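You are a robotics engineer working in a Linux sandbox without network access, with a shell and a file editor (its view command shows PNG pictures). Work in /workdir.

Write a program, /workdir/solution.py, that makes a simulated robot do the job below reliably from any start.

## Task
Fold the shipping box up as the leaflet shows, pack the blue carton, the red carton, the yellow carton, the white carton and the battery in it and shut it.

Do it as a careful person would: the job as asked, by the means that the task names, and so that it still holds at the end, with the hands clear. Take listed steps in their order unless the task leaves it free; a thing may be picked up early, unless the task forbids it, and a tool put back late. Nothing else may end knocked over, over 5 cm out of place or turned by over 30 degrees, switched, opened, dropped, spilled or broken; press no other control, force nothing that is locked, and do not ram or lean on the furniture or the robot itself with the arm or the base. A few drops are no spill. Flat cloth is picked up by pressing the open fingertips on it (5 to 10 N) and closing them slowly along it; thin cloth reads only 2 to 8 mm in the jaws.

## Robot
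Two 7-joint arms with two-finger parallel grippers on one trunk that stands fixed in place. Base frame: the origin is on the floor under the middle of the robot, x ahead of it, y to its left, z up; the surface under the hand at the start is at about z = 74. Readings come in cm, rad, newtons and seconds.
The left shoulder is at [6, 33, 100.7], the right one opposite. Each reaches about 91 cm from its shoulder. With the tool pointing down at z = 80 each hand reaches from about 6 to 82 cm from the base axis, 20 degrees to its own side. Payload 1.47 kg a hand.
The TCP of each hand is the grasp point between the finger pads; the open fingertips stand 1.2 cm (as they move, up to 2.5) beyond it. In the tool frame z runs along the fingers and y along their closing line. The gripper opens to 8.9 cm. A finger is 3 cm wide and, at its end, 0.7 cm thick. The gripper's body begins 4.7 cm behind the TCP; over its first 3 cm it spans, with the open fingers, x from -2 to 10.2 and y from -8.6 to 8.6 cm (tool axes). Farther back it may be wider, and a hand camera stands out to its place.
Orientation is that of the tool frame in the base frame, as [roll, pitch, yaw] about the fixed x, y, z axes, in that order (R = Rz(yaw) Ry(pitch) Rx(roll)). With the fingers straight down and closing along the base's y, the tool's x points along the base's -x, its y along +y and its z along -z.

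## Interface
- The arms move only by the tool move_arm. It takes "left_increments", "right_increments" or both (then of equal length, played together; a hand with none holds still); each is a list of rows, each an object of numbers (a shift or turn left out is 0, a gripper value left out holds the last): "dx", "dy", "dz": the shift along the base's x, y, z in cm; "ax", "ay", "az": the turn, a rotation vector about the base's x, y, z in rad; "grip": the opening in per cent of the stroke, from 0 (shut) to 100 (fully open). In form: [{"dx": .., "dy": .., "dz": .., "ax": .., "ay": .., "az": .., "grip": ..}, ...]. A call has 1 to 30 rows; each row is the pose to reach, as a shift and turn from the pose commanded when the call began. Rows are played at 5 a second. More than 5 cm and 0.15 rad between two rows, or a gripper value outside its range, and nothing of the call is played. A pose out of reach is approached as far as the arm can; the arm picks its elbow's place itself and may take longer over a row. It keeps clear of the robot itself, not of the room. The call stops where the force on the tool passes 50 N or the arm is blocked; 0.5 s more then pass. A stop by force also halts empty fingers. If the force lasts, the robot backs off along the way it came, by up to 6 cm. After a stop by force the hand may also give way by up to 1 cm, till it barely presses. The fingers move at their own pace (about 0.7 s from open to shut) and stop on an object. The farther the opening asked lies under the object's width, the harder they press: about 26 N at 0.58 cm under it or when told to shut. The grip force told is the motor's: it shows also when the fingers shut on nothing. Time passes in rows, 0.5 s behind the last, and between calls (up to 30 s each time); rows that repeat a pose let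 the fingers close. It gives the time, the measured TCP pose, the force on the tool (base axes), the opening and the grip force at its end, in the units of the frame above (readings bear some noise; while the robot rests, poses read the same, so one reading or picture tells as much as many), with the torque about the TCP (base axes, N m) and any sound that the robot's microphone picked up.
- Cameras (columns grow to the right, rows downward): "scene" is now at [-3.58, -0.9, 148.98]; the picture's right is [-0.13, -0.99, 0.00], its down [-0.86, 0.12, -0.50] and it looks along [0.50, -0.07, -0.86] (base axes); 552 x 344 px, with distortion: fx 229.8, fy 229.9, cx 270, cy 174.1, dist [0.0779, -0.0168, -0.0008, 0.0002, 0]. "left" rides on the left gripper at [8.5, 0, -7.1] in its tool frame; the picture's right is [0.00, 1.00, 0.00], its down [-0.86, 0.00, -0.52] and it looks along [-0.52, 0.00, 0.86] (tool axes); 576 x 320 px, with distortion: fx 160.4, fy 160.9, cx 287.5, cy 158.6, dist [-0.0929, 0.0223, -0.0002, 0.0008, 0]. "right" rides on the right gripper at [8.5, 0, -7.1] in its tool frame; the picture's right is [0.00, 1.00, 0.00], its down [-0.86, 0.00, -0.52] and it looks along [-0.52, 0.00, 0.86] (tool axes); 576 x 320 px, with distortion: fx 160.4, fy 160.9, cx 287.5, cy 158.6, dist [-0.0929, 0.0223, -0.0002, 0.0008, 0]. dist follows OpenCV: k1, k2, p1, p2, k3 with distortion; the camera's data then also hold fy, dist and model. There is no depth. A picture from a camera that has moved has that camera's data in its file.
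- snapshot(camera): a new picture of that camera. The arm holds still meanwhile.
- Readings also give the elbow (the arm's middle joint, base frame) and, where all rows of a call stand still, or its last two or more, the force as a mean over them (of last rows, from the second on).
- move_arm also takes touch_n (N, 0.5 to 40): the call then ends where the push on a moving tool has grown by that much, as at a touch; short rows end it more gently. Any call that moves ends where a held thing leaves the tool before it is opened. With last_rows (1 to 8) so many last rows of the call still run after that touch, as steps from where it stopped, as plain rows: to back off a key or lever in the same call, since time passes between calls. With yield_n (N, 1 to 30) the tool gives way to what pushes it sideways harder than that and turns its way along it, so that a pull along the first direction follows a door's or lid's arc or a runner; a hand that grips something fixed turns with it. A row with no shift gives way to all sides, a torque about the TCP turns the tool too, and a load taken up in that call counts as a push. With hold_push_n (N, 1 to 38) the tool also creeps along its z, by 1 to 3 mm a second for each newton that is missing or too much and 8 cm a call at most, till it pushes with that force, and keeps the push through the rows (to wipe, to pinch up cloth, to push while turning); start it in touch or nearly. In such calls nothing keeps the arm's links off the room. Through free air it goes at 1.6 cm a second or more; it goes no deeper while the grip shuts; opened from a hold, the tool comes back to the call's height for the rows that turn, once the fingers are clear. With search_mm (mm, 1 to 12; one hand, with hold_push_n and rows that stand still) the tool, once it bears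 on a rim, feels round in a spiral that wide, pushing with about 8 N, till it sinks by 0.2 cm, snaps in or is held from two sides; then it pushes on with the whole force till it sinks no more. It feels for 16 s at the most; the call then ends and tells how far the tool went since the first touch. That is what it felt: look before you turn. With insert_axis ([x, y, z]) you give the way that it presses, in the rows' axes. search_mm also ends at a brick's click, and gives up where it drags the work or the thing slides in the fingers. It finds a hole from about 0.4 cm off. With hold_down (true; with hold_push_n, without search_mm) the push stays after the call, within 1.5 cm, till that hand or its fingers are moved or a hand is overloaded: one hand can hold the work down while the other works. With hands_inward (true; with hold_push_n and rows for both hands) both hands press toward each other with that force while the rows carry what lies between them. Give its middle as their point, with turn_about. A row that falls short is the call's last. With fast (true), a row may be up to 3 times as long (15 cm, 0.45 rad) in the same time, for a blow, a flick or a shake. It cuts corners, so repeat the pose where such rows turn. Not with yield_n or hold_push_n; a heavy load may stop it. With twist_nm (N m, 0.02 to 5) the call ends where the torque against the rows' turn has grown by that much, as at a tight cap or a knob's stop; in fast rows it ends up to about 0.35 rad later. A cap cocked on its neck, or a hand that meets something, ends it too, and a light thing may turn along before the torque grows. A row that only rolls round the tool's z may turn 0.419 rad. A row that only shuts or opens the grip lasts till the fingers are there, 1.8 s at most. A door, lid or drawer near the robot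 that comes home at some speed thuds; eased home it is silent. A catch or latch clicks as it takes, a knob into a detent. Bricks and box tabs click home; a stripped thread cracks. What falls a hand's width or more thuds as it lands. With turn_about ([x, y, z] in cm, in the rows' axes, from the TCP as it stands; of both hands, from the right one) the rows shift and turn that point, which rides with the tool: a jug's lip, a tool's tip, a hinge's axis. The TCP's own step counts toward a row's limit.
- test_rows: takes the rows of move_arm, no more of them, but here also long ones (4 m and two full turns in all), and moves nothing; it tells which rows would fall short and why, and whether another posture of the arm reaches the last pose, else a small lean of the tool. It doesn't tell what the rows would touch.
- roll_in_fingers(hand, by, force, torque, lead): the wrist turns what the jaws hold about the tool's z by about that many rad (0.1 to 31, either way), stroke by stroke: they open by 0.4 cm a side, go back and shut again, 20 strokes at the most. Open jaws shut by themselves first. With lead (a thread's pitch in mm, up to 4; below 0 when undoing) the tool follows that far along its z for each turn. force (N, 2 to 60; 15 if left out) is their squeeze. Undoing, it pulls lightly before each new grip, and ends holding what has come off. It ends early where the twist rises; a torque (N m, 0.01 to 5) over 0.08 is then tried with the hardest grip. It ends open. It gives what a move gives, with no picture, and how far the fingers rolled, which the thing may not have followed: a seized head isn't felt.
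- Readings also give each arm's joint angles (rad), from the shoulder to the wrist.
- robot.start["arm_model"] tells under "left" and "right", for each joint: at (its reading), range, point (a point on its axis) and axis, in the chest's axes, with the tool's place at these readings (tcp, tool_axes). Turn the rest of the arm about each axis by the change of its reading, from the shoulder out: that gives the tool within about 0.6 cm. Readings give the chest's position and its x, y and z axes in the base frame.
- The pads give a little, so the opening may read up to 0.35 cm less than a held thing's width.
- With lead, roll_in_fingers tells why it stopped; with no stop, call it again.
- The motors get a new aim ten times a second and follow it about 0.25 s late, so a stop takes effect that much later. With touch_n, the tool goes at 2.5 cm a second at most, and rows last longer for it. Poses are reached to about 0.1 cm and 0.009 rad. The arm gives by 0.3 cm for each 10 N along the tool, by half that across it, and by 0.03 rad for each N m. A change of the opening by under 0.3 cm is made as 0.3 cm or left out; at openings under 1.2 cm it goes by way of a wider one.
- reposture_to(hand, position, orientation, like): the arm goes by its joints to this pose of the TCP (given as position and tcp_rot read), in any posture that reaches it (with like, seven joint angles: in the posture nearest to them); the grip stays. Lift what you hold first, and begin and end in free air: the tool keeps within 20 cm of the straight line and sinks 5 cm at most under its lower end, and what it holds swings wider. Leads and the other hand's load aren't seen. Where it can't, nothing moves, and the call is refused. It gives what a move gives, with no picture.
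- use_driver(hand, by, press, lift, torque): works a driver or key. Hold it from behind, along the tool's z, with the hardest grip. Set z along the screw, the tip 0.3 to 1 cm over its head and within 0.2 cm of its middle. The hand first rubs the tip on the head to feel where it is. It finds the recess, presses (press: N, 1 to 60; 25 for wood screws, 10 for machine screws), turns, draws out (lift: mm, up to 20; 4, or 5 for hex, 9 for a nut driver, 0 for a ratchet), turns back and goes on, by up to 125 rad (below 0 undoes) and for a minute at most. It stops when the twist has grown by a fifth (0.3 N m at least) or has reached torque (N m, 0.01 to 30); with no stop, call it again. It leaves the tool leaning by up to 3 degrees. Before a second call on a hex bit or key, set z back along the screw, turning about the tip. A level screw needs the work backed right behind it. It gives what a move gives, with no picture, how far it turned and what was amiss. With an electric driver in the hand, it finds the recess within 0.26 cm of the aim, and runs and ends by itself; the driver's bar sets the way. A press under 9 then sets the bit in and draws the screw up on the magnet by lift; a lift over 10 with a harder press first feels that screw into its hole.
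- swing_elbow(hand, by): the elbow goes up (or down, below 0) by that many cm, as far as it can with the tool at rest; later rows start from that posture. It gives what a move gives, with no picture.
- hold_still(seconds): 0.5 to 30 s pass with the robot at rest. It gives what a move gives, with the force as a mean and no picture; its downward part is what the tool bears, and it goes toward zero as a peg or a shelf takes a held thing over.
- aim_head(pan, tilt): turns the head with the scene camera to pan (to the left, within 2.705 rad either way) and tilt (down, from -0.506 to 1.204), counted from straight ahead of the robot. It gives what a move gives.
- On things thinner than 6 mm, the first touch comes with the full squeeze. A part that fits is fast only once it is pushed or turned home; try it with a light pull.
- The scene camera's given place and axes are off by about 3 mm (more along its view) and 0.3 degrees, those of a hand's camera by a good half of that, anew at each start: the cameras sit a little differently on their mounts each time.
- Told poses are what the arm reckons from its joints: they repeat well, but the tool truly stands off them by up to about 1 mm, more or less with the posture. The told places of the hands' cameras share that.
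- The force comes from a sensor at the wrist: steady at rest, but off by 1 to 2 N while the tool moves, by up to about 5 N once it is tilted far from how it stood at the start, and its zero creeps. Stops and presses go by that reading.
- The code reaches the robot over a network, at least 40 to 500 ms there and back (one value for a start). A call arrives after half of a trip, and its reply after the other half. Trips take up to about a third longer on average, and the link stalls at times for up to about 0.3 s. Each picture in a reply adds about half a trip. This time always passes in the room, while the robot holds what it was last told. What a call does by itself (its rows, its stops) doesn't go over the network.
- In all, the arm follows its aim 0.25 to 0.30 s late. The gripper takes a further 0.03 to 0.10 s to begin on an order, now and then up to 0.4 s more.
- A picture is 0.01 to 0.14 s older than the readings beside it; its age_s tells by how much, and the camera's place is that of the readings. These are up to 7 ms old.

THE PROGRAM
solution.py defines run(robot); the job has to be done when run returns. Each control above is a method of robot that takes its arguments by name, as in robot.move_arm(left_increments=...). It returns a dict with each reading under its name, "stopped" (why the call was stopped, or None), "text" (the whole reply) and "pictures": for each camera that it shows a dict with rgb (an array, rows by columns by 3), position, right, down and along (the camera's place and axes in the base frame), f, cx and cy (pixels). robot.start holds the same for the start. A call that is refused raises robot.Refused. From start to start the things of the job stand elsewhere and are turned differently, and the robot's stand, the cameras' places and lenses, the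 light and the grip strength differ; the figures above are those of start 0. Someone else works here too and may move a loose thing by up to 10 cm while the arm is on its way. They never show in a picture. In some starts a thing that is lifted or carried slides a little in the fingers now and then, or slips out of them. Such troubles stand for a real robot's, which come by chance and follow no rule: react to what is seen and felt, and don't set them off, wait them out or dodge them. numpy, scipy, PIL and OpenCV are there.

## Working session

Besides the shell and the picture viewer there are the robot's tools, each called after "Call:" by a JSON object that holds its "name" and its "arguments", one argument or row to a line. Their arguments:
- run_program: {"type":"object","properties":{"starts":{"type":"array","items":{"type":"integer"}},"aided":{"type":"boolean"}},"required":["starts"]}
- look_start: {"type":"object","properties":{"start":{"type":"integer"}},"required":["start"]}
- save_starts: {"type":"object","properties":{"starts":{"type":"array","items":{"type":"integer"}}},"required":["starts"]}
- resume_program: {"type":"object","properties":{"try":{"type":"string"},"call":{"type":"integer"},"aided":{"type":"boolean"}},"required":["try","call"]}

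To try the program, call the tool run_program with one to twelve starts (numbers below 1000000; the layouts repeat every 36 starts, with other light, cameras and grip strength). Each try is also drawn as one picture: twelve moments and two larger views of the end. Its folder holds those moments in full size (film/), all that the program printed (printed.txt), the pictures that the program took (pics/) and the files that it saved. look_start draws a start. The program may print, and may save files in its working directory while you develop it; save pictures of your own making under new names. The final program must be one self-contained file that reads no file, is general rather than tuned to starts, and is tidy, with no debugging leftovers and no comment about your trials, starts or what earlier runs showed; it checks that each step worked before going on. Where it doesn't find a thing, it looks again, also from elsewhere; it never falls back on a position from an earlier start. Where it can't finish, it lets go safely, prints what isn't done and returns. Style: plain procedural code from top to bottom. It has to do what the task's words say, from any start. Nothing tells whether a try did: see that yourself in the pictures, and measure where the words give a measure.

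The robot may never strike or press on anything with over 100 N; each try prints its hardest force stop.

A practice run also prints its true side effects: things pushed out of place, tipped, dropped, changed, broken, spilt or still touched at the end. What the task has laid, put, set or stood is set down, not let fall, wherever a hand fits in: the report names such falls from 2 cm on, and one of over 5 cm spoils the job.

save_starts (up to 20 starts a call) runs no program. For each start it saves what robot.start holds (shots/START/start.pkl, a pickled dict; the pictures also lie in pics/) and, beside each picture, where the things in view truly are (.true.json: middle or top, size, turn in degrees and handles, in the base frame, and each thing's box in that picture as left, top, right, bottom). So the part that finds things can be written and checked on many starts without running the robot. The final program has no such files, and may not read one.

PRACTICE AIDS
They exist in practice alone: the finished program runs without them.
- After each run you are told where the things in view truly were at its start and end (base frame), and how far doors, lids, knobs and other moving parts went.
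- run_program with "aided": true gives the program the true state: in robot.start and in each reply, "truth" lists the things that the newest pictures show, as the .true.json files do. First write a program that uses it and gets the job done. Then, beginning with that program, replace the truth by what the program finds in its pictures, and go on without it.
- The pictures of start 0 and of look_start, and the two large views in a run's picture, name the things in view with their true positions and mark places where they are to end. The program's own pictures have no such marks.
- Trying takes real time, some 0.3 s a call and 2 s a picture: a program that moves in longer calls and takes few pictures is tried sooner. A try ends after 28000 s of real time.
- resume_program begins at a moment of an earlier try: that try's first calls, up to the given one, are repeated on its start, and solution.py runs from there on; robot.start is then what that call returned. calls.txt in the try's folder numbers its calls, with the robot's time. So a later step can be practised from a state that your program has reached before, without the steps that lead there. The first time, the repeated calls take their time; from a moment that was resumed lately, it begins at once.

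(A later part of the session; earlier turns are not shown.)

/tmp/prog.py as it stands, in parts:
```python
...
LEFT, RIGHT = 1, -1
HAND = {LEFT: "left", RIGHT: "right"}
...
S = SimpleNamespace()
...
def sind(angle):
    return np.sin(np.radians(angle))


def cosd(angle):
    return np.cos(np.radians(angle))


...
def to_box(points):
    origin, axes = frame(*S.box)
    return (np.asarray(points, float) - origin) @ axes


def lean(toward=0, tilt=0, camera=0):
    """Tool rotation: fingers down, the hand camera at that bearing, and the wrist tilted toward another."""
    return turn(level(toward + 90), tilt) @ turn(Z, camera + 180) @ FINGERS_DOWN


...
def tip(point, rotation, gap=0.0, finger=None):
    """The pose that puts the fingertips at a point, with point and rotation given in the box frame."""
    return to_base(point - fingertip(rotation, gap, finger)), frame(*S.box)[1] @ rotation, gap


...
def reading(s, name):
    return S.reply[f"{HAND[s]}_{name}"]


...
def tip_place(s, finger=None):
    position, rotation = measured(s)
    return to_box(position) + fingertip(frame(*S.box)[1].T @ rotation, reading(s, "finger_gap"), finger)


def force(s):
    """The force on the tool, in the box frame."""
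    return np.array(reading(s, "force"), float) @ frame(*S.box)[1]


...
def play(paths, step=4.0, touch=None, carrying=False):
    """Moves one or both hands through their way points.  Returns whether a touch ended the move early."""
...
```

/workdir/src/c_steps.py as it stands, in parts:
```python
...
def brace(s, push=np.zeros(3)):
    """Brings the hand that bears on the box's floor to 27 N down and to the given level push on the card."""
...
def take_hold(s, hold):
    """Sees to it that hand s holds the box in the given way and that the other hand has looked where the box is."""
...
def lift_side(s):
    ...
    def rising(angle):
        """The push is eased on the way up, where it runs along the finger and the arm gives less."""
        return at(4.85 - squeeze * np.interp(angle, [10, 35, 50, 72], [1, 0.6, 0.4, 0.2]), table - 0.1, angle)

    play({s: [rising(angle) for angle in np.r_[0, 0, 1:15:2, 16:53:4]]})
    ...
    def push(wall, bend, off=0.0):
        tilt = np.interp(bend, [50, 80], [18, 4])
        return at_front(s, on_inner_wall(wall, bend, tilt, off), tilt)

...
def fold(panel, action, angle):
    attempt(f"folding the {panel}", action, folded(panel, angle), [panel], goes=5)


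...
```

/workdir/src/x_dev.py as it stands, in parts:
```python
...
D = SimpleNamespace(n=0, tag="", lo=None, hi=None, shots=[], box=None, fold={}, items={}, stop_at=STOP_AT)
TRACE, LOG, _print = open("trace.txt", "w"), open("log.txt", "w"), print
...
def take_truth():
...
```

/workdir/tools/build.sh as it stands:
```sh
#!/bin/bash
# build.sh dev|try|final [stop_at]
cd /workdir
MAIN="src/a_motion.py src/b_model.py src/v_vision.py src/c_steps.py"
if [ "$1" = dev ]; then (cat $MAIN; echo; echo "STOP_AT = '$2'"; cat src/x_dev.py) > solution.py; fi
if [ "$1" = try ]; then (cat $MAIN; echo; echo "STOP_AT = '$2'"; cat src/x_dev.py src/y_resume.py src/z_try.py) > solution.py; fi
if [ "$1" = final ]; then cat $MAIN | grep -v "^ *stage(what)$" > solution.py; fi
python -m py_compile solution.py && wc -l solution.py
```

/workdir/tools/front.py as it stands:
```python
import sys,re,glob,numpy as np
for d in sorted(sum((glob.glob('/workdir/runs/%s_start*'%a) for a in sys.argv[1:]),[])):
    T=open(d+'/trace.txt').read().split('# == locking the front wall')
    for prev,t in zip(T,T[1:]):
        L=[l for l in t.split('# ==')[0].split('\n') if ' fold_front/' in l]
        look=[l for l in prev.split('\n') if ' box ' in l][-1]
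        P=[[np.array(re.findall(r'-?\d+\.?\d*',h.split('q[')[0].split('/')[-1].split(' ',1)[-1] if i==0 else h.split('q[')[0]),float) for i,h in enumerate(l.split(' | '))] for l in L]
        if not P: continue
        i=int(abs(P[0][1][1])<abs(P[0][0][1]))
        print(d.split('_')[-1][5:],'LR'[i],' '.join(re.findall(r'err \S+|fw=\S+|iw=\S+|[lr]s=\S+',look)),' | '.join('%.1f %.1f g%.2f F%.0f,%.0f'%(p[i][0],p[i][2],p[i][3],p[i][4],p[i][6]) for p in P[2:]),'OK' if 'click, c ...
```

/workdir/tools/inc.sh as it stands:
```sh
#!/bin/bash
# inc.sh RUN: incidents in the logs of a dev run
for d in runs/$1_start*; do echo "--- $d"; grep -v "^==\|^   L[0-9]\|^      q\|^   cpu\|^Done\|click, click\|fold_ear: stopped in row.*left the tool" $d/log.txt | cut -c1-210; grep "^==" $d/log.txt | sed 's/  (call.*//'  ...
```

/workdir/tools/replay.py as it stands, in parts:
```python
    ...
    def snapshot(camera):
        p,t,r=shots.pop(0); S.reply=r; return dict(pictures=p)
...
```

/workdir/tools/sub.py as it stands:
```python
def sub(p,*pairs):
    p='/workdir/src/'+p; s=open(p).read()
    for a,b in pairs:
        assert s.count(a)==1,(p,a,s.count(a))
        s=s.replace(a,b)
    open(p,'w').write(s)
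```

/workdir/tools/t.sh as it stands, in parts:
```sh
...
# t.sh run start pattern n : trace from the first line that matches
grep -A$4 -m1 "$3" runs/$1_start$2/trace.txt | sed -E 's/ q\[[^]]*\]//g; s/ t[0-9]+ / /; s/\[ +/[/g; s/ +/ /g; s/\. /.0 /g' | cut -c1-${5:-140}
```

```bash
cd /workdir; tools/inc.sh 071; python tools/front.py 071; for s in 2 16 10 3 6; do echo $s; grep "lift_side/" runs/071_start$s/trace.txt | sed -E 's/ q\[[^]]*\]//g; s/ t[0-9]+ / /; s/\[ +/[/g; s/ +/ /g' | awk 'NR%6==3||NR%6==4||NR%6==5' | cut -c1-130; grep -A14 -m1 "folding the .* front ear" runs/071_start$s/log.txt | grep " box " | sed 's/.*err//' | head -5; done
```

```text
--- runs/071_start10
   NOTE c125 fold_front: stopped in row 4 (left hand): the held thing left the tool
Not finished: CRASH KeyError('test over')
--- runs/071_start16
   NOTE c92 park: left hand out of reach, approached as far as the arm can: row 1 (row 1: the arm is stretched; short by 0.8 cm and 0.0 rad)
   NOTE c123 fold_front: stopped in row 4 (left hand): the held thing left the tool
Not finished: CRASH KeyError('test over')
--- runs/071_start2
folding the right side: the edge slid off the finger
folding the left side: the edge slid off the finger
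folding the left side: the edge slid off the finger
   NOTE c184 fold_front: stopped in row 1 (right hand): the held thing left the tool
      2 == folding the right side
      3 == folding the left side
--- runs/071_start3
Not finished: CRASH KeyError('test over')
--- runs/071_start6
Not finished: CRASH KeyError('test over')
10 L err 0.10 fw=38 iw=23 ls=83 rs=92 -5.9 4.8 g4.45 F0,4 | -6.0 3.7 g3.47 F2,3 | -6.2 3.3 g2.75 F0,1 | -6.5 3.2 g2.07 F2,9 | -6.9 2.8 g0.99 F-8,14 OK
16 L err -0.01 fw=40 iw=27 ls=81 rs=91 -5.8 5.0 g4.44 F0,5 | -6.0 3.8 g3.48 F0,4 | -6.1 3.4 g2.72 F-0,2 | -6.5 3.1 g2.08 F4,6 | -6.9 2.8 g1.08 F-4,9 OK
2 R err 0.00 fw=39 iw=24 ls=92 rs=83 -5.9 4.8 g4.47 F1,4 | -6.0 3.7 g3.39 F1,3 | -6.1 3.3 g2.76 F3,3 | -6.2 3.2 g2.76 F0,1 | -6.5 3.0 g2.13 F4,6 | -6.9 2.5 g1.05 F-5,10 OK
3 L err 0.01 fw=40 iw=22 ls=81 rs=91 -5.8 4.8 g4.43 F1,6 | -6.0 3.8 g3.49 F0,4 | -6.1 3.3 g2.73 F3,5 | -6.3 3.3 g2.31 F2,11 | -6.8 2.8 g1.11 F-6,13 OK
6 L err -0.01 fw=41 iw=25 ls=82 rs=93 -5.9 4.8 g4.45 F0,4 | -5.9 3.8 g3.50 F1,4 | -6.0 3.4 g2.93 F4,6 | -6.3 3.4 g2.36 F2,12 | -6.8 2.8 g1.22 F-6,14 OK
2
c30 lift_side/975 [1.4 1.7 0.4] g0.00 F[0.6 0.8 24.3] | [0.2 -10.9 0.4] g6.21 F[-0.3 -7.3 3.9]
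c31 lift_side/982 [1.4 1.8 0.4] g0.00 F[0.1 2.4 25.2] | [-0. -9.1 4.5] g6.03 F[0.5 0.5 -0.2]
c32 lift_side/984 [1.4 1.8 0.4] g0.00 F[-0.2 3.3 26. ] | [0. -8. 5.8] g6.03 F[0. 0.2 -0.4]
c51 lift_side/975 [1.4 1.6 0.3] g0.00 F[0.1 2.8 26.9] | [0.1 -10.8 0.3] g6.15 F[0.1 -6.6 5.6]
c52 lift_side/982 [1.4 1.6 0.3] g0.00 F[-0.2 3.3 27.5] | [-0.1 -9.2 4.3] g6.03 F[0.9 -2.7 -2.5]
c53 lift_side/984 [1.4 1.6 0.3] g0.00 F[-0.3 3.6 27.7] | [-0.1 -8. 5.6] g6.03 F[-0.8 -2.5 -3. ]
c76 lift_side/975 [0.1 10.7 0.4] g6.24 F[0.5 9.7 7.1] | [1.6 -1.9 0.3] g0.00 F[-0.7 -2. 27.3]
c77 lift_side/982 [0. 9.2 4.6] g6.03 F[-0.8 0.6 -0.2] | [1.5 -1.9 0.3] g0.00 F[-1.3 -2.3 27.6]
c78 lift_side/984 [0. 8. 5.9] g6.03 F[-0.8 0.2 -0.1] | [1.5 -1.9 0.3] g0.00 F[-1.2 -2.1 27. ]
c97 lift_side/975 [0. 10.7 0.4] g6.24 F[-0.6 8.1 4.8] | [1.4 -1.8 0.3] g0.00 F[0.9 -2. 25.4]
c98 lift_side/982 [-0. 9.2 4.7] g6.03 F[-0.7 0.8 -0.3] | [1.4 -1.8 0.3] g0.00 F[1.2 -2.2 24.8]
c99 lift_side/984 [-0. 8. 5.9] g6.03 F[-0.7 0.5 -0.1] | [1.4 -1.8 0.3] g0.00 F[-0. -2.4 26.6]
c119 lift_side/975 [0.1 10.6 0.4] g6.24 F[-0.6 8. 7.6] | [1.5 -1.8 0.3] g0.00 F[1.2 -2.4 25.2]
c120 lift_side/982 [-0. 9.4 4.4] g6.12 F[1. 3.4 -1.6] | [1.5 -1.8 0.3] g0.00 F[0.5 -2.5 25.6]
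c121 lift_side/984 [-0. 8.2 5.6] g6.12 F[0.2 4.1 0.3] | [1.5 -1.8 0.3] g0.00 F[0.9 -2.4 25.5]
 -0.10 -0.04 0.1 ls=81 lfe=102(96) rs=79
 -0.03 -0.04 -0.2 ls=83 lfe=102(96) rs=80
 0.02 0.04 -0.3 ls=84 lfe=102(96) rs=78
 -0.07 0.05 -0.2 ls=83 lfe=102(96) rs=82
 -0.03 0.06 -0.2 ls=80 lfe=102(96) rs=83
16
c30 lift_side/975 [0.1 10.8 0.3] g6.16 F[-1.5 7.4 5.8] | [1.5 -1.8 0.3] g0.00 F[-1.9 -2.3 27.1]
c31 lift_side/982 [0.1 9.9 4.3] g6.16 F[-1.3 8. 1.2] | [1.5 -1.8 0.3] g0.00 F[-2. -2.5 27.3]
c32 lift_side/984 [0.1 8.4 6. ] g6.12 F[-2.5 6.6 5.3] | [1.5 -1.8 0.3] g0.00 F[-1.6 -2.3 26.9]
c57 lift_side/975 [1.6 1.8 0.3] g0.00 F[-1.3 4.5 26.9] | [0.2 -10.8 0.3] g6.16 F[-0.2 -6.7 5.3]
c58 lift_side/982 [1.6 1.8 0.3] g0.00 F[-1.7 4.9 27. ] | [0.1 -9.8 4.5] g6.16 F[0.4 -7.3 1.4]
c59 lift_side/984 [1.6 1.8 0.3] g0.00 F[-1.7 5.2 27. ] | [0.2 -8.6 6. ] g6.12 F[-3.1 -6.6 5.1]
 0.07 -0.04 -0.1 ls=82 rs=83 rfe=99
 0.00 -0.05 -0.1 ls=81 rs=82 rfe=99
 -0.05 -0.11 -0.1 ls=81 rs=82 rfe=99
 -0.06 -0.07 0.5 ls=81 lfe=99 rs=82 rfe=99
 0.02 -0.03 0.4 ls=81 lfe=99 rs=81 rfe=99
10
c35 lift_side/975 [0.2 10.9 0.4] g6.15 F[1. 7.1 4.7] | [1.6 -1.8 0.3] g0.00 F[-1.4 -3.3 28.1]
c36 lift_side/982 [0.1 9.7 4.6] g6.15 F[-1.1 7.3 2.7] | [1.6 -1.8 0.3] g0.00 F[-1.8 -4. 28.6]
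c37 lift_side/984 [0.1 8.6 6. ] g6.12 F[-2.4 7.1 5.4] | [1.6 -1.8 0.3] g0.00 F[-1.5 -4. 28.3]
c60 lift_side/975 [1.5 1.8 0.3] g0.00 F[-1.2 2. 27.1] | [0.1 -10.9 0.4] g6.26 F[-0.6 -10.8 6.7]
c61 lift_side/982 [1.5 1.8 0.3] g0.00 F[-1.3 2.3 27. ] | [0.1 -9.7 4.5] g6.19 F[0. -9.8 3.1]
c62 lift_side/984 [1.5 1.8 0.3] g0.00 F[-1.4 2.6 26.9] | [0.1 -8.4 6. ] g6.12 F[-0.9 -7.8 7.7]
 0.04 -0.02 -0.5 ls=83 rs=79(83) rfe=102(98) bat:0.9/38
 0.09 -0.06 -0.3 ls=82 rs=82 rfe=102(98)
 0.10 -0.03 -0.2 ls=82 rs=82 rfe=102(98)
 0.05 -0.06 -0.3 ls=83 rs=82 rfe=102(98) whi:0.7/3
 -0.00 -0.08 -0.4 ls=82 rs=80 rfe=102(98) whi:0.7/3
3
c31 lift_side/975 [0.2 10.8 0.3] g6.24 F[0.4 7.5 5.5] | [1.5 -1.9 0.3] g0.00 F[-0.5 -3.8 27.9]
c32 lift_side/982 [0.1 9.7 4.5] g6.24 F[-1.3 8. 2.5] | [1.5 -1.9 0.3] g0.00 F[-0.8 -4.5 28.2]
c33 lift_side/984 [0.1 8.5 5.9] g6.19 F[-3.5 8.5 7.2] | [1.5 -1.9 0.3] g0.00 F[-0.4 -3.8 27.8]
c56 lift_side/975 [1.5 1.9 0.3] g0.00 F[-2. 3.2 27.3] | [0.1 -10.8 0.3] g6.28 F[0.3 -9.4 6. ]
c57 lift_side/982 [1.5 1.9 0.3] g0.00 F[-2.3 3.8 27.6] | [0.1 -9.6 4.6] g6.24 F[-1.1 -8.5 2.4]
c58 lift_side/984 [1.5 1.9 0.3] g0.00 F[-1.9 3.5 27.2] | [0.1 -8.3 6.1] g6.19 F[-0.9 -6.8 5.8]
 0.03 -0.03 -0.1 ls=81 rs=83 rfe=99 whi:1.7/-27
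 -0.04 0.00 -0.1 ls=81 rs=83 rfe=99
 -0.04 -0.02 -0.0 ls=80 rs=83 rfe=99
 -0.04 -0.04 -0.1 ls=81 lfe=99 rs=84 rfe=99
 -0.06 -0.07 -0.1 ls=81 lfe=99 rs=82 rfe=99
6
c30 lift_side/975 [0.1 10.8 0.4] g6.19 F[0.8 7.3 4.2] | [1.5 -1.9 0.3] g0.00 F[-2.1 -4.6 28.1]
c31 lift_side/982 [0.1 9.7 4.6] g6.19 F[-0.7 8.6 2.2] | [1.5 -1.9 0.3] g0.00 F[-2.2 -4.8 28.3]
c32 lift_side/984 [0.1 8.5 6. ] g6.16 F[-1.7 6.9 5.2] | [1.5 -1.9 0.3] g0.00 F[-2.2 -4.5 28.1]
c57 lift_side/975 [1.5 1.8 0.3] g0.00 F[2.4 3.2 24.3] | [0.1 -10.8 0.3] g6.23 F[0.5 -8.2 6. ]
c58 lift_side/982 [1.5 1.8 0.3] g0.00 F[2.1 3.6 24.4] | [0.1 -9.6 4.5] g6.19 F[0.4 -7.6 2.1]
c59 lift_side/984 [1.5 1.8 0.3] g0.00 F[2. 3.6 24.5] | [0.1 -8.4 5.9] g6.16 F[-1.1 -6.6 6.7]
 0.08 -0.03 0.2 ls=84 rs=80 rfe=102(97) bat:4.1/-35
 0.07 -0.04 -0.7 ls=82 rs=83 rfe=102(97)
 0.01 -0.13 -0.7 ls=81 rs=84 rfe=102(97)
 0.06 -0.05 0.1 ls=81 lfe=99(95) rs=84 rfe=102(97)
 -0.01 -0.10 0.1 ls=82 lfe=99(95) rs=80 rfe=102(97)
```

```bash
cd /workdir; grep -B1 -A1 "slid off" runs/071_start2/log.txt | cut -c1-150; ls runs/071_start2/state*.pkl | head -8
cat > src/z_try.py <<'E'


def side_truth(s):
    D.shots = []
    S.robot.snapshot(camera="scene")
    take_truth()
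    return D.fold.get(f"{HAND[s]} side", np.nan), to_box((*D.box[:2], 74))[:2] if D.box else ""


def trial():
    s = RIGHT
    take_hold(-s, hold_floor)
    def at(radius, z, angle=0):
        point = (0, s * (9.15 + radius * cosd(angle)), z + radius * sind(angle))
        return tip(point, lean(90 * s, 6 + angle / 3), 6, s * V)

    brace(-s, 4 * s * V)
    play({s: [at(3.3, z) for z in (9, 3, 1.5)] + [at(3.8, 0.9)]})
    unloaded = force(s)[2]
    play({s: [at(6.5, 0.9)] + [at(5.5, z) for z in (0.7, 0.2, -0.15, -0.35)]}, step=1)
    table = -0.35 + np.clip((force(s)[2] - unloaded) / 28, 0, 0.6)
    play({s: [at(4.85, table - 0.3)] + [at(4.1, table - press) for press in (0.35, 0.25, 0.15, 0.1, 0.1)]}, step=1)
    squeeze = 0.75 + np.clip((12 - s * force(s)[1]) / 12, -0.5, 0.6)
    _print("squeeze", squeeze, table)

    def rising(angle):
        return at(4.85 - squeeze * np.interp(angle, [10, 35, 50, 72], [1, 0.6, 0.4, 0.2]), table - 0.1, angle)
    for angles in ((0, 0), (1, 3, 5, 7), (9, 11, 13, 16), (20, 24), (28, 32), (36, 40), (44, 48), (52, 57), (62, 67, 72)):
        play({s: [rising(a) for a in angles]})
        _print(angles[-1], tip_place(s, s * V), "g%.2f" % reading(s, "finger_gap"), force(s), force(-s), *side_truth(s))
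E
tools/res.sh 071_start2 19
```

```text
   L3 box 40.9 -1.1 28 err -0.03 0.11 -0.1
folding the right side: the edge slid off the finger
   L4 box 40.4 -0.7 28 err 0.02 -0.04 -0.2
--
   L8 box 40.3 -0.5 28 err -0.05 0.01 -0.5 rs=82
folding the left side: the edge slid off the finger
   L9 box 40.0 -1.0 28 err -0.10 0.04 -0.4 rs=78
--
   L10 box 40.1 -0.9 28 err -0.08 -0.01 -0.2 rs=79
folding the left side: the edge slid off the finger
   L11 box 39.8 -1.2 28 err -0.05 0.10 -0.2 ls=4 rs=77
runs/071_start2/state000.pkl
runs/071_start2/state019.pkl
runs/071_start2/state040.pkl
runs/071_start2/state060.pkl
runs/071_start2/state086.pkl
runs/071_start2/state108.pkl
runs/071_start2/state128.pkl
runs/071_start2/state136.pkl
1851 solution.py
```

Call:
{"name": "resume_program", "arguments": {
  "try": "071_start2",
  "call": 19,
  "aided": true
}}

```text
start 2: the program ran to its end; ended at 74 s after 28 calls; force stops 0; side effects: order box is still touched; picture: runs/072_start2/film.png
truly, at the start (base frame, cm): shipping box middle [40.9, -1.1, 74.1], turned -62.0 degrees; carton middle [32.0, -26.2, 75.0], turned -22.0 degrees; shipping box inside top [41.0, -1.1, 74.3], turned -62.0 degrees; carton middle [44.6, 21.4, 75.0], turned 92.0 degrees; carton middle [69.6, -11.1, 74.9], turned -23.0 degrees; carton middle [59.2, 27.4, 75.0], turned 130.0 degrees; battery middle [31.7, 31.3, 74.8], turned 120.0 degrees; polish bottle middle [39.2, 37.0, 78.4], turned -90.0 degrees; oil bottle middle [39.2, 43.5, 77.8], turned -90.0 degrees; duster middle [54.8, 41.1, 76.0], its own corners [[48.4, 48.3, 76.8], [53.5, 40.3, 74.1], [51.9, 35.9, 75.9], [60.0, 49.0, 74.1]], 26% lying open; lube bottle middle [39.2, 49.5, 77.0], turned -90.0 degrees; pick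 tin middle [32.2, 40.5, 75.4], turned -90.0 degrees; shipping box left lid wing middle [52.6, 17.0, 74.1], turned to 0.0 degrees (shut 90.0, open 0.0); shipping box right side middle [46.3, -11.4, 74.1], turned to 0.0 degrees (shut 90.0, open 0.0); shipping box right back ear middle [54.7, -6.9, 74.1], turned to 0.0 degrees (shut 90.0, open 0.0); fret eraser middle [32.2, 48.5, 75.5], turned 0.0 degrees
truly, at the end (base frame, cm): shipping box middle [40.8, -1.1, 74.1], turned -62.0 degrees; carton middle [32.0, -26.2, 75.0], turned -22.0 degrees; shipping box inside top [41.0, -1.0, 74.3], turned -62.0 degrees; carton middle [44.6, 21.4, 75.0], turned 92.0 degrees; carton middle [69.6, -11.1, 74.9], turned -23.0 degrees; carton middle [59.2, 27.4, 75.0], turned 130.0 degrees; battery middle [31.7, 31.3, 74.8], turned 120.0 degrees; shipping box right side middle [46.2, -11.3, 74.6], turned to 10.2 degrees (shut 90.0, open 0.0); shipping box back wall middle [49.3, 3.3, 74.1], turned to 0.1 degrees (shut 90.0, open 0.0); shipping box left side middle [35.4, 9.1, 74.1], turned to 0.1 degrees (shut 90.0, open 0.0); shipping box front wall middle [32.4, -5.6, 74.1], turned to -0.0 degrees (shut 90.0, open 0.0); shipping box left back ear middle [43.9, 13.5, 74.2], turned to 0.1 degrees (shut 90.0, open 0.0); shipping box right back ear middle [54.6, -6.9, 74.6], turned to 0.1 degrees (shut 90.0, open 0.0); shipping box right front ear middle [37.6, -15.8, 74.6], turned to -0.0 degrees (shut 90.0, open 0.0); shipping box left front ear middle [26.8, 4.6, 74.2], turned to -0.0 degrees (shut 90.0, open 0.0); shipping box wall top middle [29.9, -6.9, 74.2], turned to -0.0 degrees (shut 90.0, open 0.0)
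truly, parts that move: shipping box left lid wing turns from 90 (shut) to 0 (open) degrees: 0 at the start, 0 to 0 on the way, 0 at the end; shipping box right side turns from 90 (shut) to 0 (open) degrees: 0 at the start, 0 to 30 on the way, 10.2 at the end; shipping box right back ear turns from 90 (shut) to 0 (open) degrees: 0 at the start, 0 to 0.1 on the way, 0.1 at the end; shipping box left back ear turns from 90 (shut) to 0 (open) degrees: 0 at the start, 0 to 0.1 on the way, 0.1 at the end; shipping box left side turns from 90 (shut) to 0 (open) degrees: 0 at the start, 0 to 0.1 on the way, 0.1 at the end; shipping box back wall turns from 90 (shut) to 0 (open) degrees: -0 at the start, -0 to 0.1 on the way, 0.1 at the end; shipping box lid turns from 90 (shut) to 0 (open) degrees: -0 at the start, -0 to -0 on the way, -0 at the end; shipping box left front ear turns from 90 (shut) to 0 (open) degrees: -0 at the start, -0 to -0 on the way, -0 at the end
squeeze 1.1313463133766015 -0.12142857142857141
0 [  0.1 -13.9   0.1] g6.27 [  0.5 -12.3   3.1] [-1.2  1.9 26.9] 0.1 [ 0.  -0.1]
7 [  0.1 -13.8   0.3] g6.24 [  0.7 -11.8  -0.8] [-1.3  2.9 27.5] 3.1 [0.1 0. ]
16 [  0.1 -13.7   0.9] g6.24 [  1.7 -10.4  -1.1] [-1.4  3.3 27.7] 10.0 [-0.   0.1]
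24 [  0.1 -13.6   1.4] g6.21 [ 1.  -9.2 -1.2] [-1.4  2.8 27.3] 16.5 [-0.   0.1]
32 [  0.1 -13.4   2. ] g6.21 [ 0.7 -8.1 -0.4] [-1.7  3.3 27.8] 24.0 [-0.   0.1]
40 [  0.1 -13.1   2.6] g6.21 [ 0.  -7.7 -0.4] [-1.5  3.4 27.6] 30.0 [-0.   0.1]
48 [ -0.  -12.1   3.1] g6.03 [ 0.4  0.  -0.4] [-1.3  3.1 27.5] 10.2 [-0.   0.1]
57 [  0.  -11.6   3.6] g6.03 [ 0.3 -0.4 -0.5] [-1.5  3.2 27.5] 10.2 [-0.   0.1]
72 [  0.  -10.5   4.2] g6.03 [ 0.2 -0.  -0.6] [-1.4  2.3 26.9] 10.2 [-0.   0.1]
```

```bash
cd /workdir; python - <<'E'
p='src/z_try.py'; s=open(p).read()
s=s.replace('''        return at(4.85 - squeeze * np.interp(angle, [10, 35, 50, 72], [1, 0.6, 0.4, 0.2]), table - 0.1, angle)
''','''        edge = 4.85 * cosd(angle) - squeeze * np.interp(angle, [10, 30, 50, 72], [1, 0.9, 0.6, 0.45])
        height = table - 0.1 + 4.85 * sind(angle) - np.interp(angle, [0, 25, 50, 72], [0, 0.35, 0.3, 0.1])
        return tip((0, s * (9.15 + edge), height), lean(90 * s, min(33, 6 + 0.6 * angle)), 6, s * V)
''')
open(p,'w').write(s)
E
tools/res.sh 071_start2 19
```

```text
1853 solution.py
```

Call:
{"name": "resume_program", "arguments": {
  "try": "071_start2",
  "call": 19,
  "aided": true
}}

```text
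start 2: the program ran to its end; ended at 78 s after 31 calls; force stops 0; side effects: order box is still touched; order box right side is still touched; picture: runs/073_start2/film.png
truly, at the start (base frame, cm): shipping box middle [40.9, -1.1, 74.1], turned -62.0 degrees; carton middle [32.0, -26.2, 75.0], turned -22.0 degrees; shipping box inside top [41.0, -1.1, 74.3], turned -62.0 degrees; carton middle [44.6, 21.4, 75.0], turned 92.0 degrees; carton middle [69.6, -11.1, 74.9], turned -23.0 degrees; carton middle [59.2, 27.4, 75.0], turned 130.0 degrees; battery middle [31.7, 31.3, 74.8], turned 120.0 degrees; polish bottle middle [39.2, 37.0, 78.4], turned -90.0 degrees; oil bottle middle [39.2, 43.5, 77.8], turned -90.0 degrees; duster middle [54.8, 41.1, 76.0], its own corners [[48.4, 48.3, 76.8], [53.5, 40.3, 74.1], [51.9, 35.9, 75.9], [60.0, 49.0, 74.1]], 26% lying open; lube bottle middle [39.2, 49.5, 77.0], turned -90.0 degrees; pick tin middle [32.2, 40.5, 75.4], turned -90.0 degrees; shipping box left lid wing middle [52.6, 17.0, 74.1], turned to 0.0 degrees (shut 90.0, open 0.0); shipping box right side middle [46.3, -11.4, 74.1], turned to 0.0 degrees (shut 90.0, open 0.0); shipping box right back ear middle [54.7, -6.9, 74.1], turned to 0.0 degrees (shut 90.0, open 0.0); fret eraser middle [32.2, 48.5, 75.5], turned 0.0 degrees
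truly, at the end (base frame, cm): shipping box middle [40.8, -1.1, 74.1], turned -62.0 degrees; carton middle [32.0, -26.2, 75.0], turned -22.0 degrees; shipping box inside top [40.9, -1.0, 74.3], turned -62.0 degrees; carton middle [44.6, 21.4, 75.0], turned 92.0 degrees; carton middle [69.6, -11.1, 74.9], turned -23.0 degrees; carton middle [59.2, 27.4, 75.0], turned 130.0 degrees; battery middle [31.7, 31.3, 74.8], turned 120.0 degrees; shipping box right side middle [45.5, -10.0, 76.4], turned to 66.8 degrees (shut 90.0, open 0.0); shipping box back wall middle [49.3, 3.4, 74.1], turned to 0.1 degrees (shut 90.0, open 0.0); shipping box left side middle [35.4, 9.2, 74.1], turned to 0.1 degrees (shut 90.0, open 0.0); shipping box right back ear middle [53.9, -5.6, 76.3], turned to 0.1 degrees (shut 90.0, open 0.0); shipping box right front ear middle [36.8, -14.5, 76.4], turned to -0.0 degrees (shut 90.0, open 0.0); shipping box front wall middle [32.3, -5.5, 74.1], turned to -0.0 degrees (shut 90.0, open 0.0); shipping box left back ear middle [43.8, 13.6, 74.2], turned to 0.1 degrees (shut 90.0, open 0.0); shipping box left front ear middle [26.8, 4.6, 74.2], turned to -0.0 degrees (shut 90.0, open 0.0); shipping box wall top middle [29.9, -6.8, 74.2], turned to -0.0 degrees (shut 90.0, open 0.0)
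truly, parts that move: shipping box left lid wing turns from 90 (shut) to 0 (open) degrees: 0 at the start, 0 to 0 on the way, 0 at the end; shipping box right side turns from 90 (shut) to 0 (open) degrees: 0 at the start, 0 to 66.8 on the way, 66.8 at the end; shipping box right back ear turns from 90 (shut) to 0 (open) degrees: 0 at the start, 0 to 0.1 on the way, 0.1 at the end; shipping box left back ear turns from 90 (shut) to 0 (open) degrees: 0 at the start, 0 to 0.1 on the way, 0.1 at the end; shipping box right front ear turns from 90 (shut) to 0 (open) degrees: -0 at the start, -0 to -0 on the way, -0 at the end; shipping box left side turns from 90 (shut) to 0 (open) degrees: 0 at the start, 0 to 0.1 on the way, 0.1 at the end; shipping box back wall turns from 90 (shut) to 0 (open) degrees: -0 at the start, -0 to 0.1 on the way, 0.1 at the end; shipping box front wall turns from 90 (shut) to 0 (open) degrees: -0 at the start, -0 to -0 on the way, -0 at the end
squeeze 1.1495480402894305 -0.10357142857142854
0 [  0.1 -13.9   0.1] g6.27 [  0.7 -11.2   2.6] [-0.   2.7 25.7] 0.1 [ 0.  -0.1]
7 [  0.  -13.8   0.3] g6.24 [  0.5 -10.9  -0.7] [ 0.4  2.5 23.5] 3.1 [-0.   0.1]
16 [  0.  -13.6   1. ] g6.24 [  0.4 -11.2  -1.2] [-0.1  3.8 24.5] 10.6 [-0.   0.1]
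24 [  0.  -13.5   1.5] g6.24 [ -0.3 -11.1  -1.3] [-0.2  3.7 24.3] 16.6 [-0.   0.1]
32 [  0.  -13.3   2.1] g6.24 [ 0.  -9.6 -0.1] [-0.1  3.9 24.4] 24.3 [-0.   0.1]
40 [  0.  -12.9   2.7] g6.21 [-0.9 -9.6  1.1] [-0.2  3.9 24.4] 32.6 [-0.   0.1]
48 [  0.  -12.5   3.3] g6.21 [-2.1 -8.5  2.2] [-0.3  3.8 24.2] 40.2 [-0.   0.1]
57 [  0.  -12.    3.8] g6.15 [-1.3 -7.7  2.8] [ 0.1  3.6 23.9] 49.3 [-0.   0.1]
72 [  0.  -10.8   4.6] g6.12 [-2.  -6.1  5.1] [-0.   3.4 23.7] 66.7 [-0.   0.1]
```

```bash
cd /workdir/tools; cat > /tmp/e.py <<'E'
from sub import sub
sub('c_steps.py',
('''    def at(radius, z, angle=0):
        point = (0, s * (9.15 + radius * cosd(angle)), z + radius * sind(angle))
        return tip(point, lean(90 * s, 6 + angle / 3), 6, s * V)
''','''    def at(out, z, tilt=6):
        return tip((0, s * (9.15 + out), z), lean(90 * s, tilt), 6, s * V)
'''),
('''        """The push is eased on the way up, where it runs along the finger and the arm gives less."""
        return at(4.85 - squeeze * np.interp(angle, [10, 35, 50, 72], [1, 0.6, 0.4, 0.2]), table - 0.1, angle)
''','''        """The pad keeps a little under the edge's arc, leans in under the card and eases its push."""
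        out = 4.85 * cosd(angle) - squeeze * np.interp(angle, [10, 30, 50, 72], [1, 0.9, 0.6, 0.45])
        z = table + 4.85 * sind(angle) - np.interp(angle, [0, 25, 50, 72], [0.1, 0.45, 0.4, 0.2])
        return at(out, z, min(33, 6 + 0.6 * angle))
'''))
E
PYTHONPATH=. python /tmp/e.py; cd ..; tools/build.sh dev
```

```text
1795 solution.py
```

Call:
{"name": "run_program", "arguments": {
  "starts": [0,14,18,19,20,22,23,24,26,27,29,30],
  "aided": true
}}

```text
start 0: the program ran to its end; ended at 713 s after 359 calls; force stops 0; side effects: none; picture: runs/074_start0/film.png
truly, at the start (base frame, cm): shipping box middle [49.6, -0.7, 74.1], turned -110.0 degrees; carton middle [34.0, -27.5, 75.0], turned 50.0 degrees; shipping box inside top [49.8, -0.8, 74.3], turned -110.0 degrees; carton middle [34.1, 25.7, 75.0], turned 94.0 degrees; carton middle [39.5, -17.0, 74.9], turned -122.0 degrees; carton middle [69.1, 29.6, 75.0], turned 41.0 degrees; battery middle [63.7, 18.6, 74.8], turned -58.0 degrees; shipping box left front ear middle [44.4, 13.5, 74.1], turned to -0.0 degrees (shut 90.0, open 0.0); shipping box left side middle [53.6, 10.2, 74.1], turned to 0.0 degrees (shut 90.0, open 0.0); polish bottle middle [39.2, 37.0, 78.4], turned -90.0 degrees; shipping box right side middle [45.7, -11.6, 74.1], turned to 0.0 degrees (shut 90.0, open 0.0); shipping box right front ear middle [36.5, -8.3, 74.1], turned to -0.0 degrees (shut 90.0, open 0.0); shipping box right back ear middle [54.6, -14.8, 74.1], turned to 0.0 degrees (shut 90.0, open 0.0); shipping box left back ear middle [62.5, 6.9, 74.1], turned to 0.0 degrees (shut 90.0, open 0.0); duster middle [54.8, 41.1, 76.0], its own corners [[48.4, 48.3, 76.8], [53.5, 40.3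, 74.1], [51.8, 35.9, 75.9], [60.0, 49.0, 74.1]], 26% lying open; shipping box front wall middle [40.6, 2.6, 74.1], turned to -0.0 degrees (shut 90.0, open 0.0)
truly, at the end (base frame, cm): shipping box inside top [42.1, -0.5, 74.3], turned -91.0 degrees; shipping box right lid wing middle [42.0, -9.3, 77.1], turned to 87.8 degrees (shut 90.0, open 0.0); shipping box left lid wing middle [42.2, 8.2, 77.1], turned to 87.7 degrees (shut 90.0, open 0.0); shipping box right side middle [41.8, -9.7, 76.6], turned to 90.0 degrees (shut 90.0, open 0.0); shipping box left side middle [42.1, 8.6, 76.6], turned to 89.4 degrees (shut 90.0, open 0.0); polish bottle middle [39.2, 37.0, 78.4], turned -90.0 degrees; shipping box lid middle [42.4, -0.5, 78.9], turned to 89.8 degrees (shut 90.0, open 0.0); shipping box wall top middle [35.1, -0.4, 79.0], turned to 77.1 degrees (shut 90.0, open 0.0); shipping box back wall middle [49.1, -0.6, 76.6], turned to 90.6 degrees (shut 90.0, open 0.0); shipping box inner wall middle [35.5, -0.4, 76.7], turned to 101.8 degrees (shut 90.0, open 0.0); shipping box front wall middle [34.8, -0.4, 76.6], turned to 89.6 degrees (shut 90.0, open 0.0); oil bottle middle [39.2, 43.5, 77.8], turned -90.0 degrees; pick tin middle [32.2, 40.5, 75.4], turned -90.0 degrees; duster middle [54.8, 41.1, 76.0], its own corners [[48.4, 48.3, 76.8], [53.5, 40.3, 74.1], [51.8, 35.9, 75.9], [60.0, 49.0, 74.1]], 26% lying open; lube bottle middle [39.2, 49.5, 77.0], turned -90.0 degrees; fret eraser middle [32.2, 48.5, 75.5], turned 0.0 degrees
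truly, parts that move: shipping box left front ear turns from 90 (shut) to 0 (open) degrees: -0 at the start, -8 to 166.1 on the way, 89.6 at the end; shipping box left side turns from 90 (shut) to 0 (open) degrees: 0 at the start, 0 to 138.4 on the way, 89.4 at the end; shipping box right side turns from 90 (shut) to 0 (open) degrees: 0 at the start, 0 to 142.3 on the way, 90 at the end; shipping box right front ear turns from 90 (shut) to 0 (open) degrees: -0 at the start, -17.1 to 166.5 on the way, 89.6 at the end; shipping box right back ear turns from 90 (shut) to 0 (open) degrees: 0 at the start, -17.1 to 165.4 on the way, 94.9 at the end; shipping box left back ear turns from 90 (shut) to 0 (open) degrees: 0 at the start, -8 to 167.2 on the way, 96.1 at the end; shipping box front wall turns from 90 (shut) to 0 (open) degrees: -0 at the start, -0 to 91.3 on the way, 89.6 at the end; shipping box wall top turns from 90 (shut) to 0 (open) degrees: -0 at the start, -0 to 86.7 on the way, 77.1 at the end
Done: the box is folded, packed and shut.

start 14: the program ran to its end; ended at 789 s after 359 calls; force stops 0; side effects: none; picture: runs/074_start14/film.png
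truly, at the start (base frame, cm): shipping box middle [51.9, -2.6, 74.1], turned -108.0 degrees; carton middle [50.1, -25.0, 75.0], turned 50.0 degrees; shipping box inside top [52.0, -2.7, 74.3], turned -108.0 degrees; carton middle [47.4, 19.9, 75.0], turned 7.0 degrees; carton middle [36.3, -24.5, 74.9], turned -53.0 degrees; carton middle [42.1, 27.8, 75.0], turned 113.0 degrees; battery middle [65.6, 14.6, 74.8], turned -152.0 degrees; duster middle [59.8, 41.1, 76.0], its own corners [[53.4, 48.3, 76.8], [58.5, 40.3, 74.1], [56.8, 35.9, 75.9], [65.0, 49.0, 74.1]], 26% lying open; polish bottle middle [44.2, 37.0, 78.4], turned -90.0 degrees; shipping box right side middle [48.3, -13.6, 74.1], turned to 0.0 degrees (shut 90.0, open 0.0); shipping box right front ear middle [39.1, -10.6, 74.1], turned to -0.0 degrees (shut 90.0, open 0.0); shipping box right back ear middle [57.4, -16.5, 74.1], turned to 0.0 degrees (shut 90.0, open 0.0); oil bottle middle [44.2, 43.5, 77.8], turned -90.0 degrees; shipping box left side middle [55.4, 8.4, 74.1], turned to 0.0 degrees (shut 90.0, open 0.0); shipping box left front ear middle [46.1, 11.4, 74.1], turned to -0.0 degrees (shut 90.0, open 0.0); shipping box left back ear middle [64.4, 5.5, 74.1], turned to 0.0 degrees (shut 90.0, open 0.0)
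truly, at the end (base frame, cm): shipping box inside top [42.2, 0.0, 74.3], turned -91.0 degrees; shipping box left lid wing middle [42.3, 8.8, 76.9], turned to 87.8 degrees (shut 90.0, open 0.0); shipping box left side middle [42.1, 9.2, 76.6], turned to 89.9 degrees (shut 90.0, open 0.0); shipping box right lid wing middle [42.1, -8.7, 76.9], turned to 87.9 degrees (shut 90.0, open 0.0); shipping box right side middle [41.8, -9.1, 76.6], turned to 90.2 degrees (shut 90.0, open 0.0); polish bottle middle [44.2, 37.0, 78.4], turned -90.0 degrees; shipping box lid middle [42.4, 0.0, 78.7], turned to 91.2 degrees (shut 90.0, open 0.0); shipping box wall top middle [35.1, 0.1, 79.0], turned to 76.7 degrees (shut 90.0, open 0.0); pick tin middle [37.2, 40.5, 75.4], turned -90.0 degrees; shipping box inner wall middle [35.5, 0.1, 76.7], turned to 102.3 degrees (shut 90.0, open 0.0); shipping box back wall middle [49.1, -0.1, 76.6], turned to 90.7 degrees (shut 90.0, open 0.0); shipping box front wall middle [34.8, 0.1, 76.6], turned to 89.6 degrees (shut 90.0, open 0.0); oil bottle middle [44.2, 43.5, 77.8], turned -90.0 degrees; duster middle [59.8, 41.1, 76.0], its own corners [[53.4, 48.3, 76.8], [58.5, 40.3, 74.1], [56.8, 35.9, 75.9], [65.0, 49.0, 74.1]], 26% lying open; fret eraser middle [37.2, 48.5, 75.5], turned 0.0 degrees; lube bottle middle [44.2, 49.5, 77.0], turned -90.0 degrees
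truly, parts that move: shipping box right side turns from 90 (shut) to 0 (open) degrees: 0 at the start, 0 to 140.7 on the way, 90.2 at the end; shipping box right front ear turns from 90 (shut) to 0 (open) degrees: -0 at the start, -12.8 to 165.9 on the way, 89.6 at the end; shipping box right back ear turns from 90 (shut) to 0 (open) degrees: 0 at the start, -12.8 to 166.5 on the way, 95.8 at the end; shipping box left side turns from 90 (shut) to 0 (open) degrees: 0 at the start, 0 to 139.8 on the way, 89.9 at the end; shipping box left front ear turns from 90 (shut) to 0 (open) degrees: -0 at the start, -11 to 168.3 on the way, 89.6 at the end; shipping box left back ear turns from 90 (shut) to 0 (open) degrees: 0 at the start, -10.9 to 166.8 on the way, 95.8 at the end; shipping box front wall turns from 90 (shut) to 0 (open) degrees: -0 at the start, -0 to 91.3 on the way, 89.6 at the end; shipping box wall top turns from 90 (shut) to 0 (open) degrees: -0 at the start, -0 to 86.4 on the way, 76.7 at the end
Done: the box is folded, packed and shut.

start 18: the program ran to its end; ended at 679 s after 331 calls; force stops 0; side effects: none; picture: runs/074_start18/film.png
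truly, at the start (base frame, cm): shipping box middle [56.8, -3.6, 74.1], turned -118.0 degrees; carton middle [56.9, -37.4, 75.0], turned -72.0 degrees; shipping box inside top [56.9, -3.7, 74.3], turned -118.0 degrees; carton middle [47.9, 17.9, 75.0], turned -71.0 degrees; carton middle [49.2, -26.6, 74.9], turned 176.0 degrees; carton middle [67.2, 14.4, 75.0], turned 68.0 degrees; battery middle [73.4, 20.6, 74.8], turned 114.0 degrees; shipping box right back ear middle [59.7, -18.3, 74.1], turned to 0.0 degrees (shut 90.0, open 0.0); shipping box right lid wing middle [68.5, -21.8, 74.1], turned to 0.0 degrees (shut 90.0, open 0.0); shipping box right side middle [51.3, -13.8, 74.1], turned to 0.0 degrees (shut 90.0, open 0.0); shipping box lid middle [73.2, -12.4, 74.1], turned to -0.0 degrees (shut 90.0, open 0.0); shipping box back wall middle [65.2, -8.1, 74.1], turned to -0.0 degrees (shut 90.0, open 0.0); polish bottle middle [54.2, 32.0, 78.4], turned -90.0 degrees; pick tin middle [47.2, 35.5, 75.4], turned -90.0 degrees; shipping box lid flap middle [80.8, -16.5, 74.1], turned to 0.0 degrees (shut 90.0, open 0.0); shipping box left front ear middle [53.6, 11.2, 74.1], turned to -0.0 degrees (shut 90.0, open 0.0)
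truly, at the end (base frame, cm): shipping box inside top [51.1, -6.5, 74.3], turned -90.0 degrees; shipping box left lid wing middle [51.2, 2.3, 77.0], turned to 87.8 degrees (shut 90.0, open 0.0); shipping box right lid wing middle [51.2, -15.2, 77.0], turned to 87.9 degrees (shut 90.0, open 0.0); shipping box left side middle [51.0, 2.7, 76.6], turned to 89.7 degrees (shut 90.0, open 0.0); shipping box right side middle [51.0, -15.6, 76.6], turned to 90.2 degrees (shut 90.0, open 0.0); polish bottle middle [54.2, 32.0, 78.4], turned -90.0 degrees; shipping box lid middle [51.4, -6.5, 78.8], turned to 90.9 degrees (shut 90.0, open 0.0); shipping box wall top middle [44.1, -6.5, 79.0], turned to 77.4 degrees (shut 90.0, open 0.0); shipping box inner wall middle [44.5, -6.5, 76.7], turned to 101.5 degrees (shut 90.0, open 0.0); shipping box back wall middle [58.1, -6.5, 76.6], turned to 90.7 degrees (shut 90.0, open 0.0); pick tin middle [47.2, 35.5, 75.4], turned -90.0 degrees; shipping box front wall middle [43.8, -6.5, 76.6], turned to 89.6 degrees (shut 90.0, open 0.0); oil bottle middle [54.2, 38.5, 77.8], turned -90.0 degrees; duster middle [69.8, 36.1, 76.0], its own corners [[63.4, 43.3, 76.8], [68.5, 35.3, 74.1], [66.8, 31.0, 75.9], [75.0, 44.0, 74.1]], 26% lying open; fret eraser middle [47.2, 43.5, 75.5], turned 0.0 degrees; lube bottle middle [54.2, 44.5, 77.0], turned -90.0 degrees
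truly, parts that move: shipping box right back ear turns from 90 (shut) to 0 (open) degrees: 0 at the start, -13 to 165.3 on the way, 95.1 at the end; shipping box right lid wing turns from 90 (shut) to 0 (open) degrees: 0 at the start, 0 to 103.2 on the way, 87.9 at the end; shipping box right side turns from 90 (shut) to 0 (open) degrees: 0 at the start, 0 to 140.8 on the way, 90.2 at the end; shipping box lid turns from 90 (shut) to 0 (open) degrees: -0 at the start, -1.5 to 90.9 on the way, 90.9 at the end; shipping box back wall turns from 90 (shut) to 0 (open) degrees: -0 at the start, -1.7 to 90.7 on the way, 90.7 at the end; shipping box lid flap turns from 90 (shut) to 0 (open) degrees: 0 at the start, 0 to 110.8 on the way, 89.5 at the end; shipping box left front ear turns from 90 (shut) to 0 (open) degrees: -0 at the start, -8.8 to 166.1 on the way, 89.6 at the end; shipping box left side turns from 90 (shut) to 0 (open) degrees: 0 at the start, 0 to 138.7 on the way, 89.7 at the end
Done: the box is folded, packed and shut.

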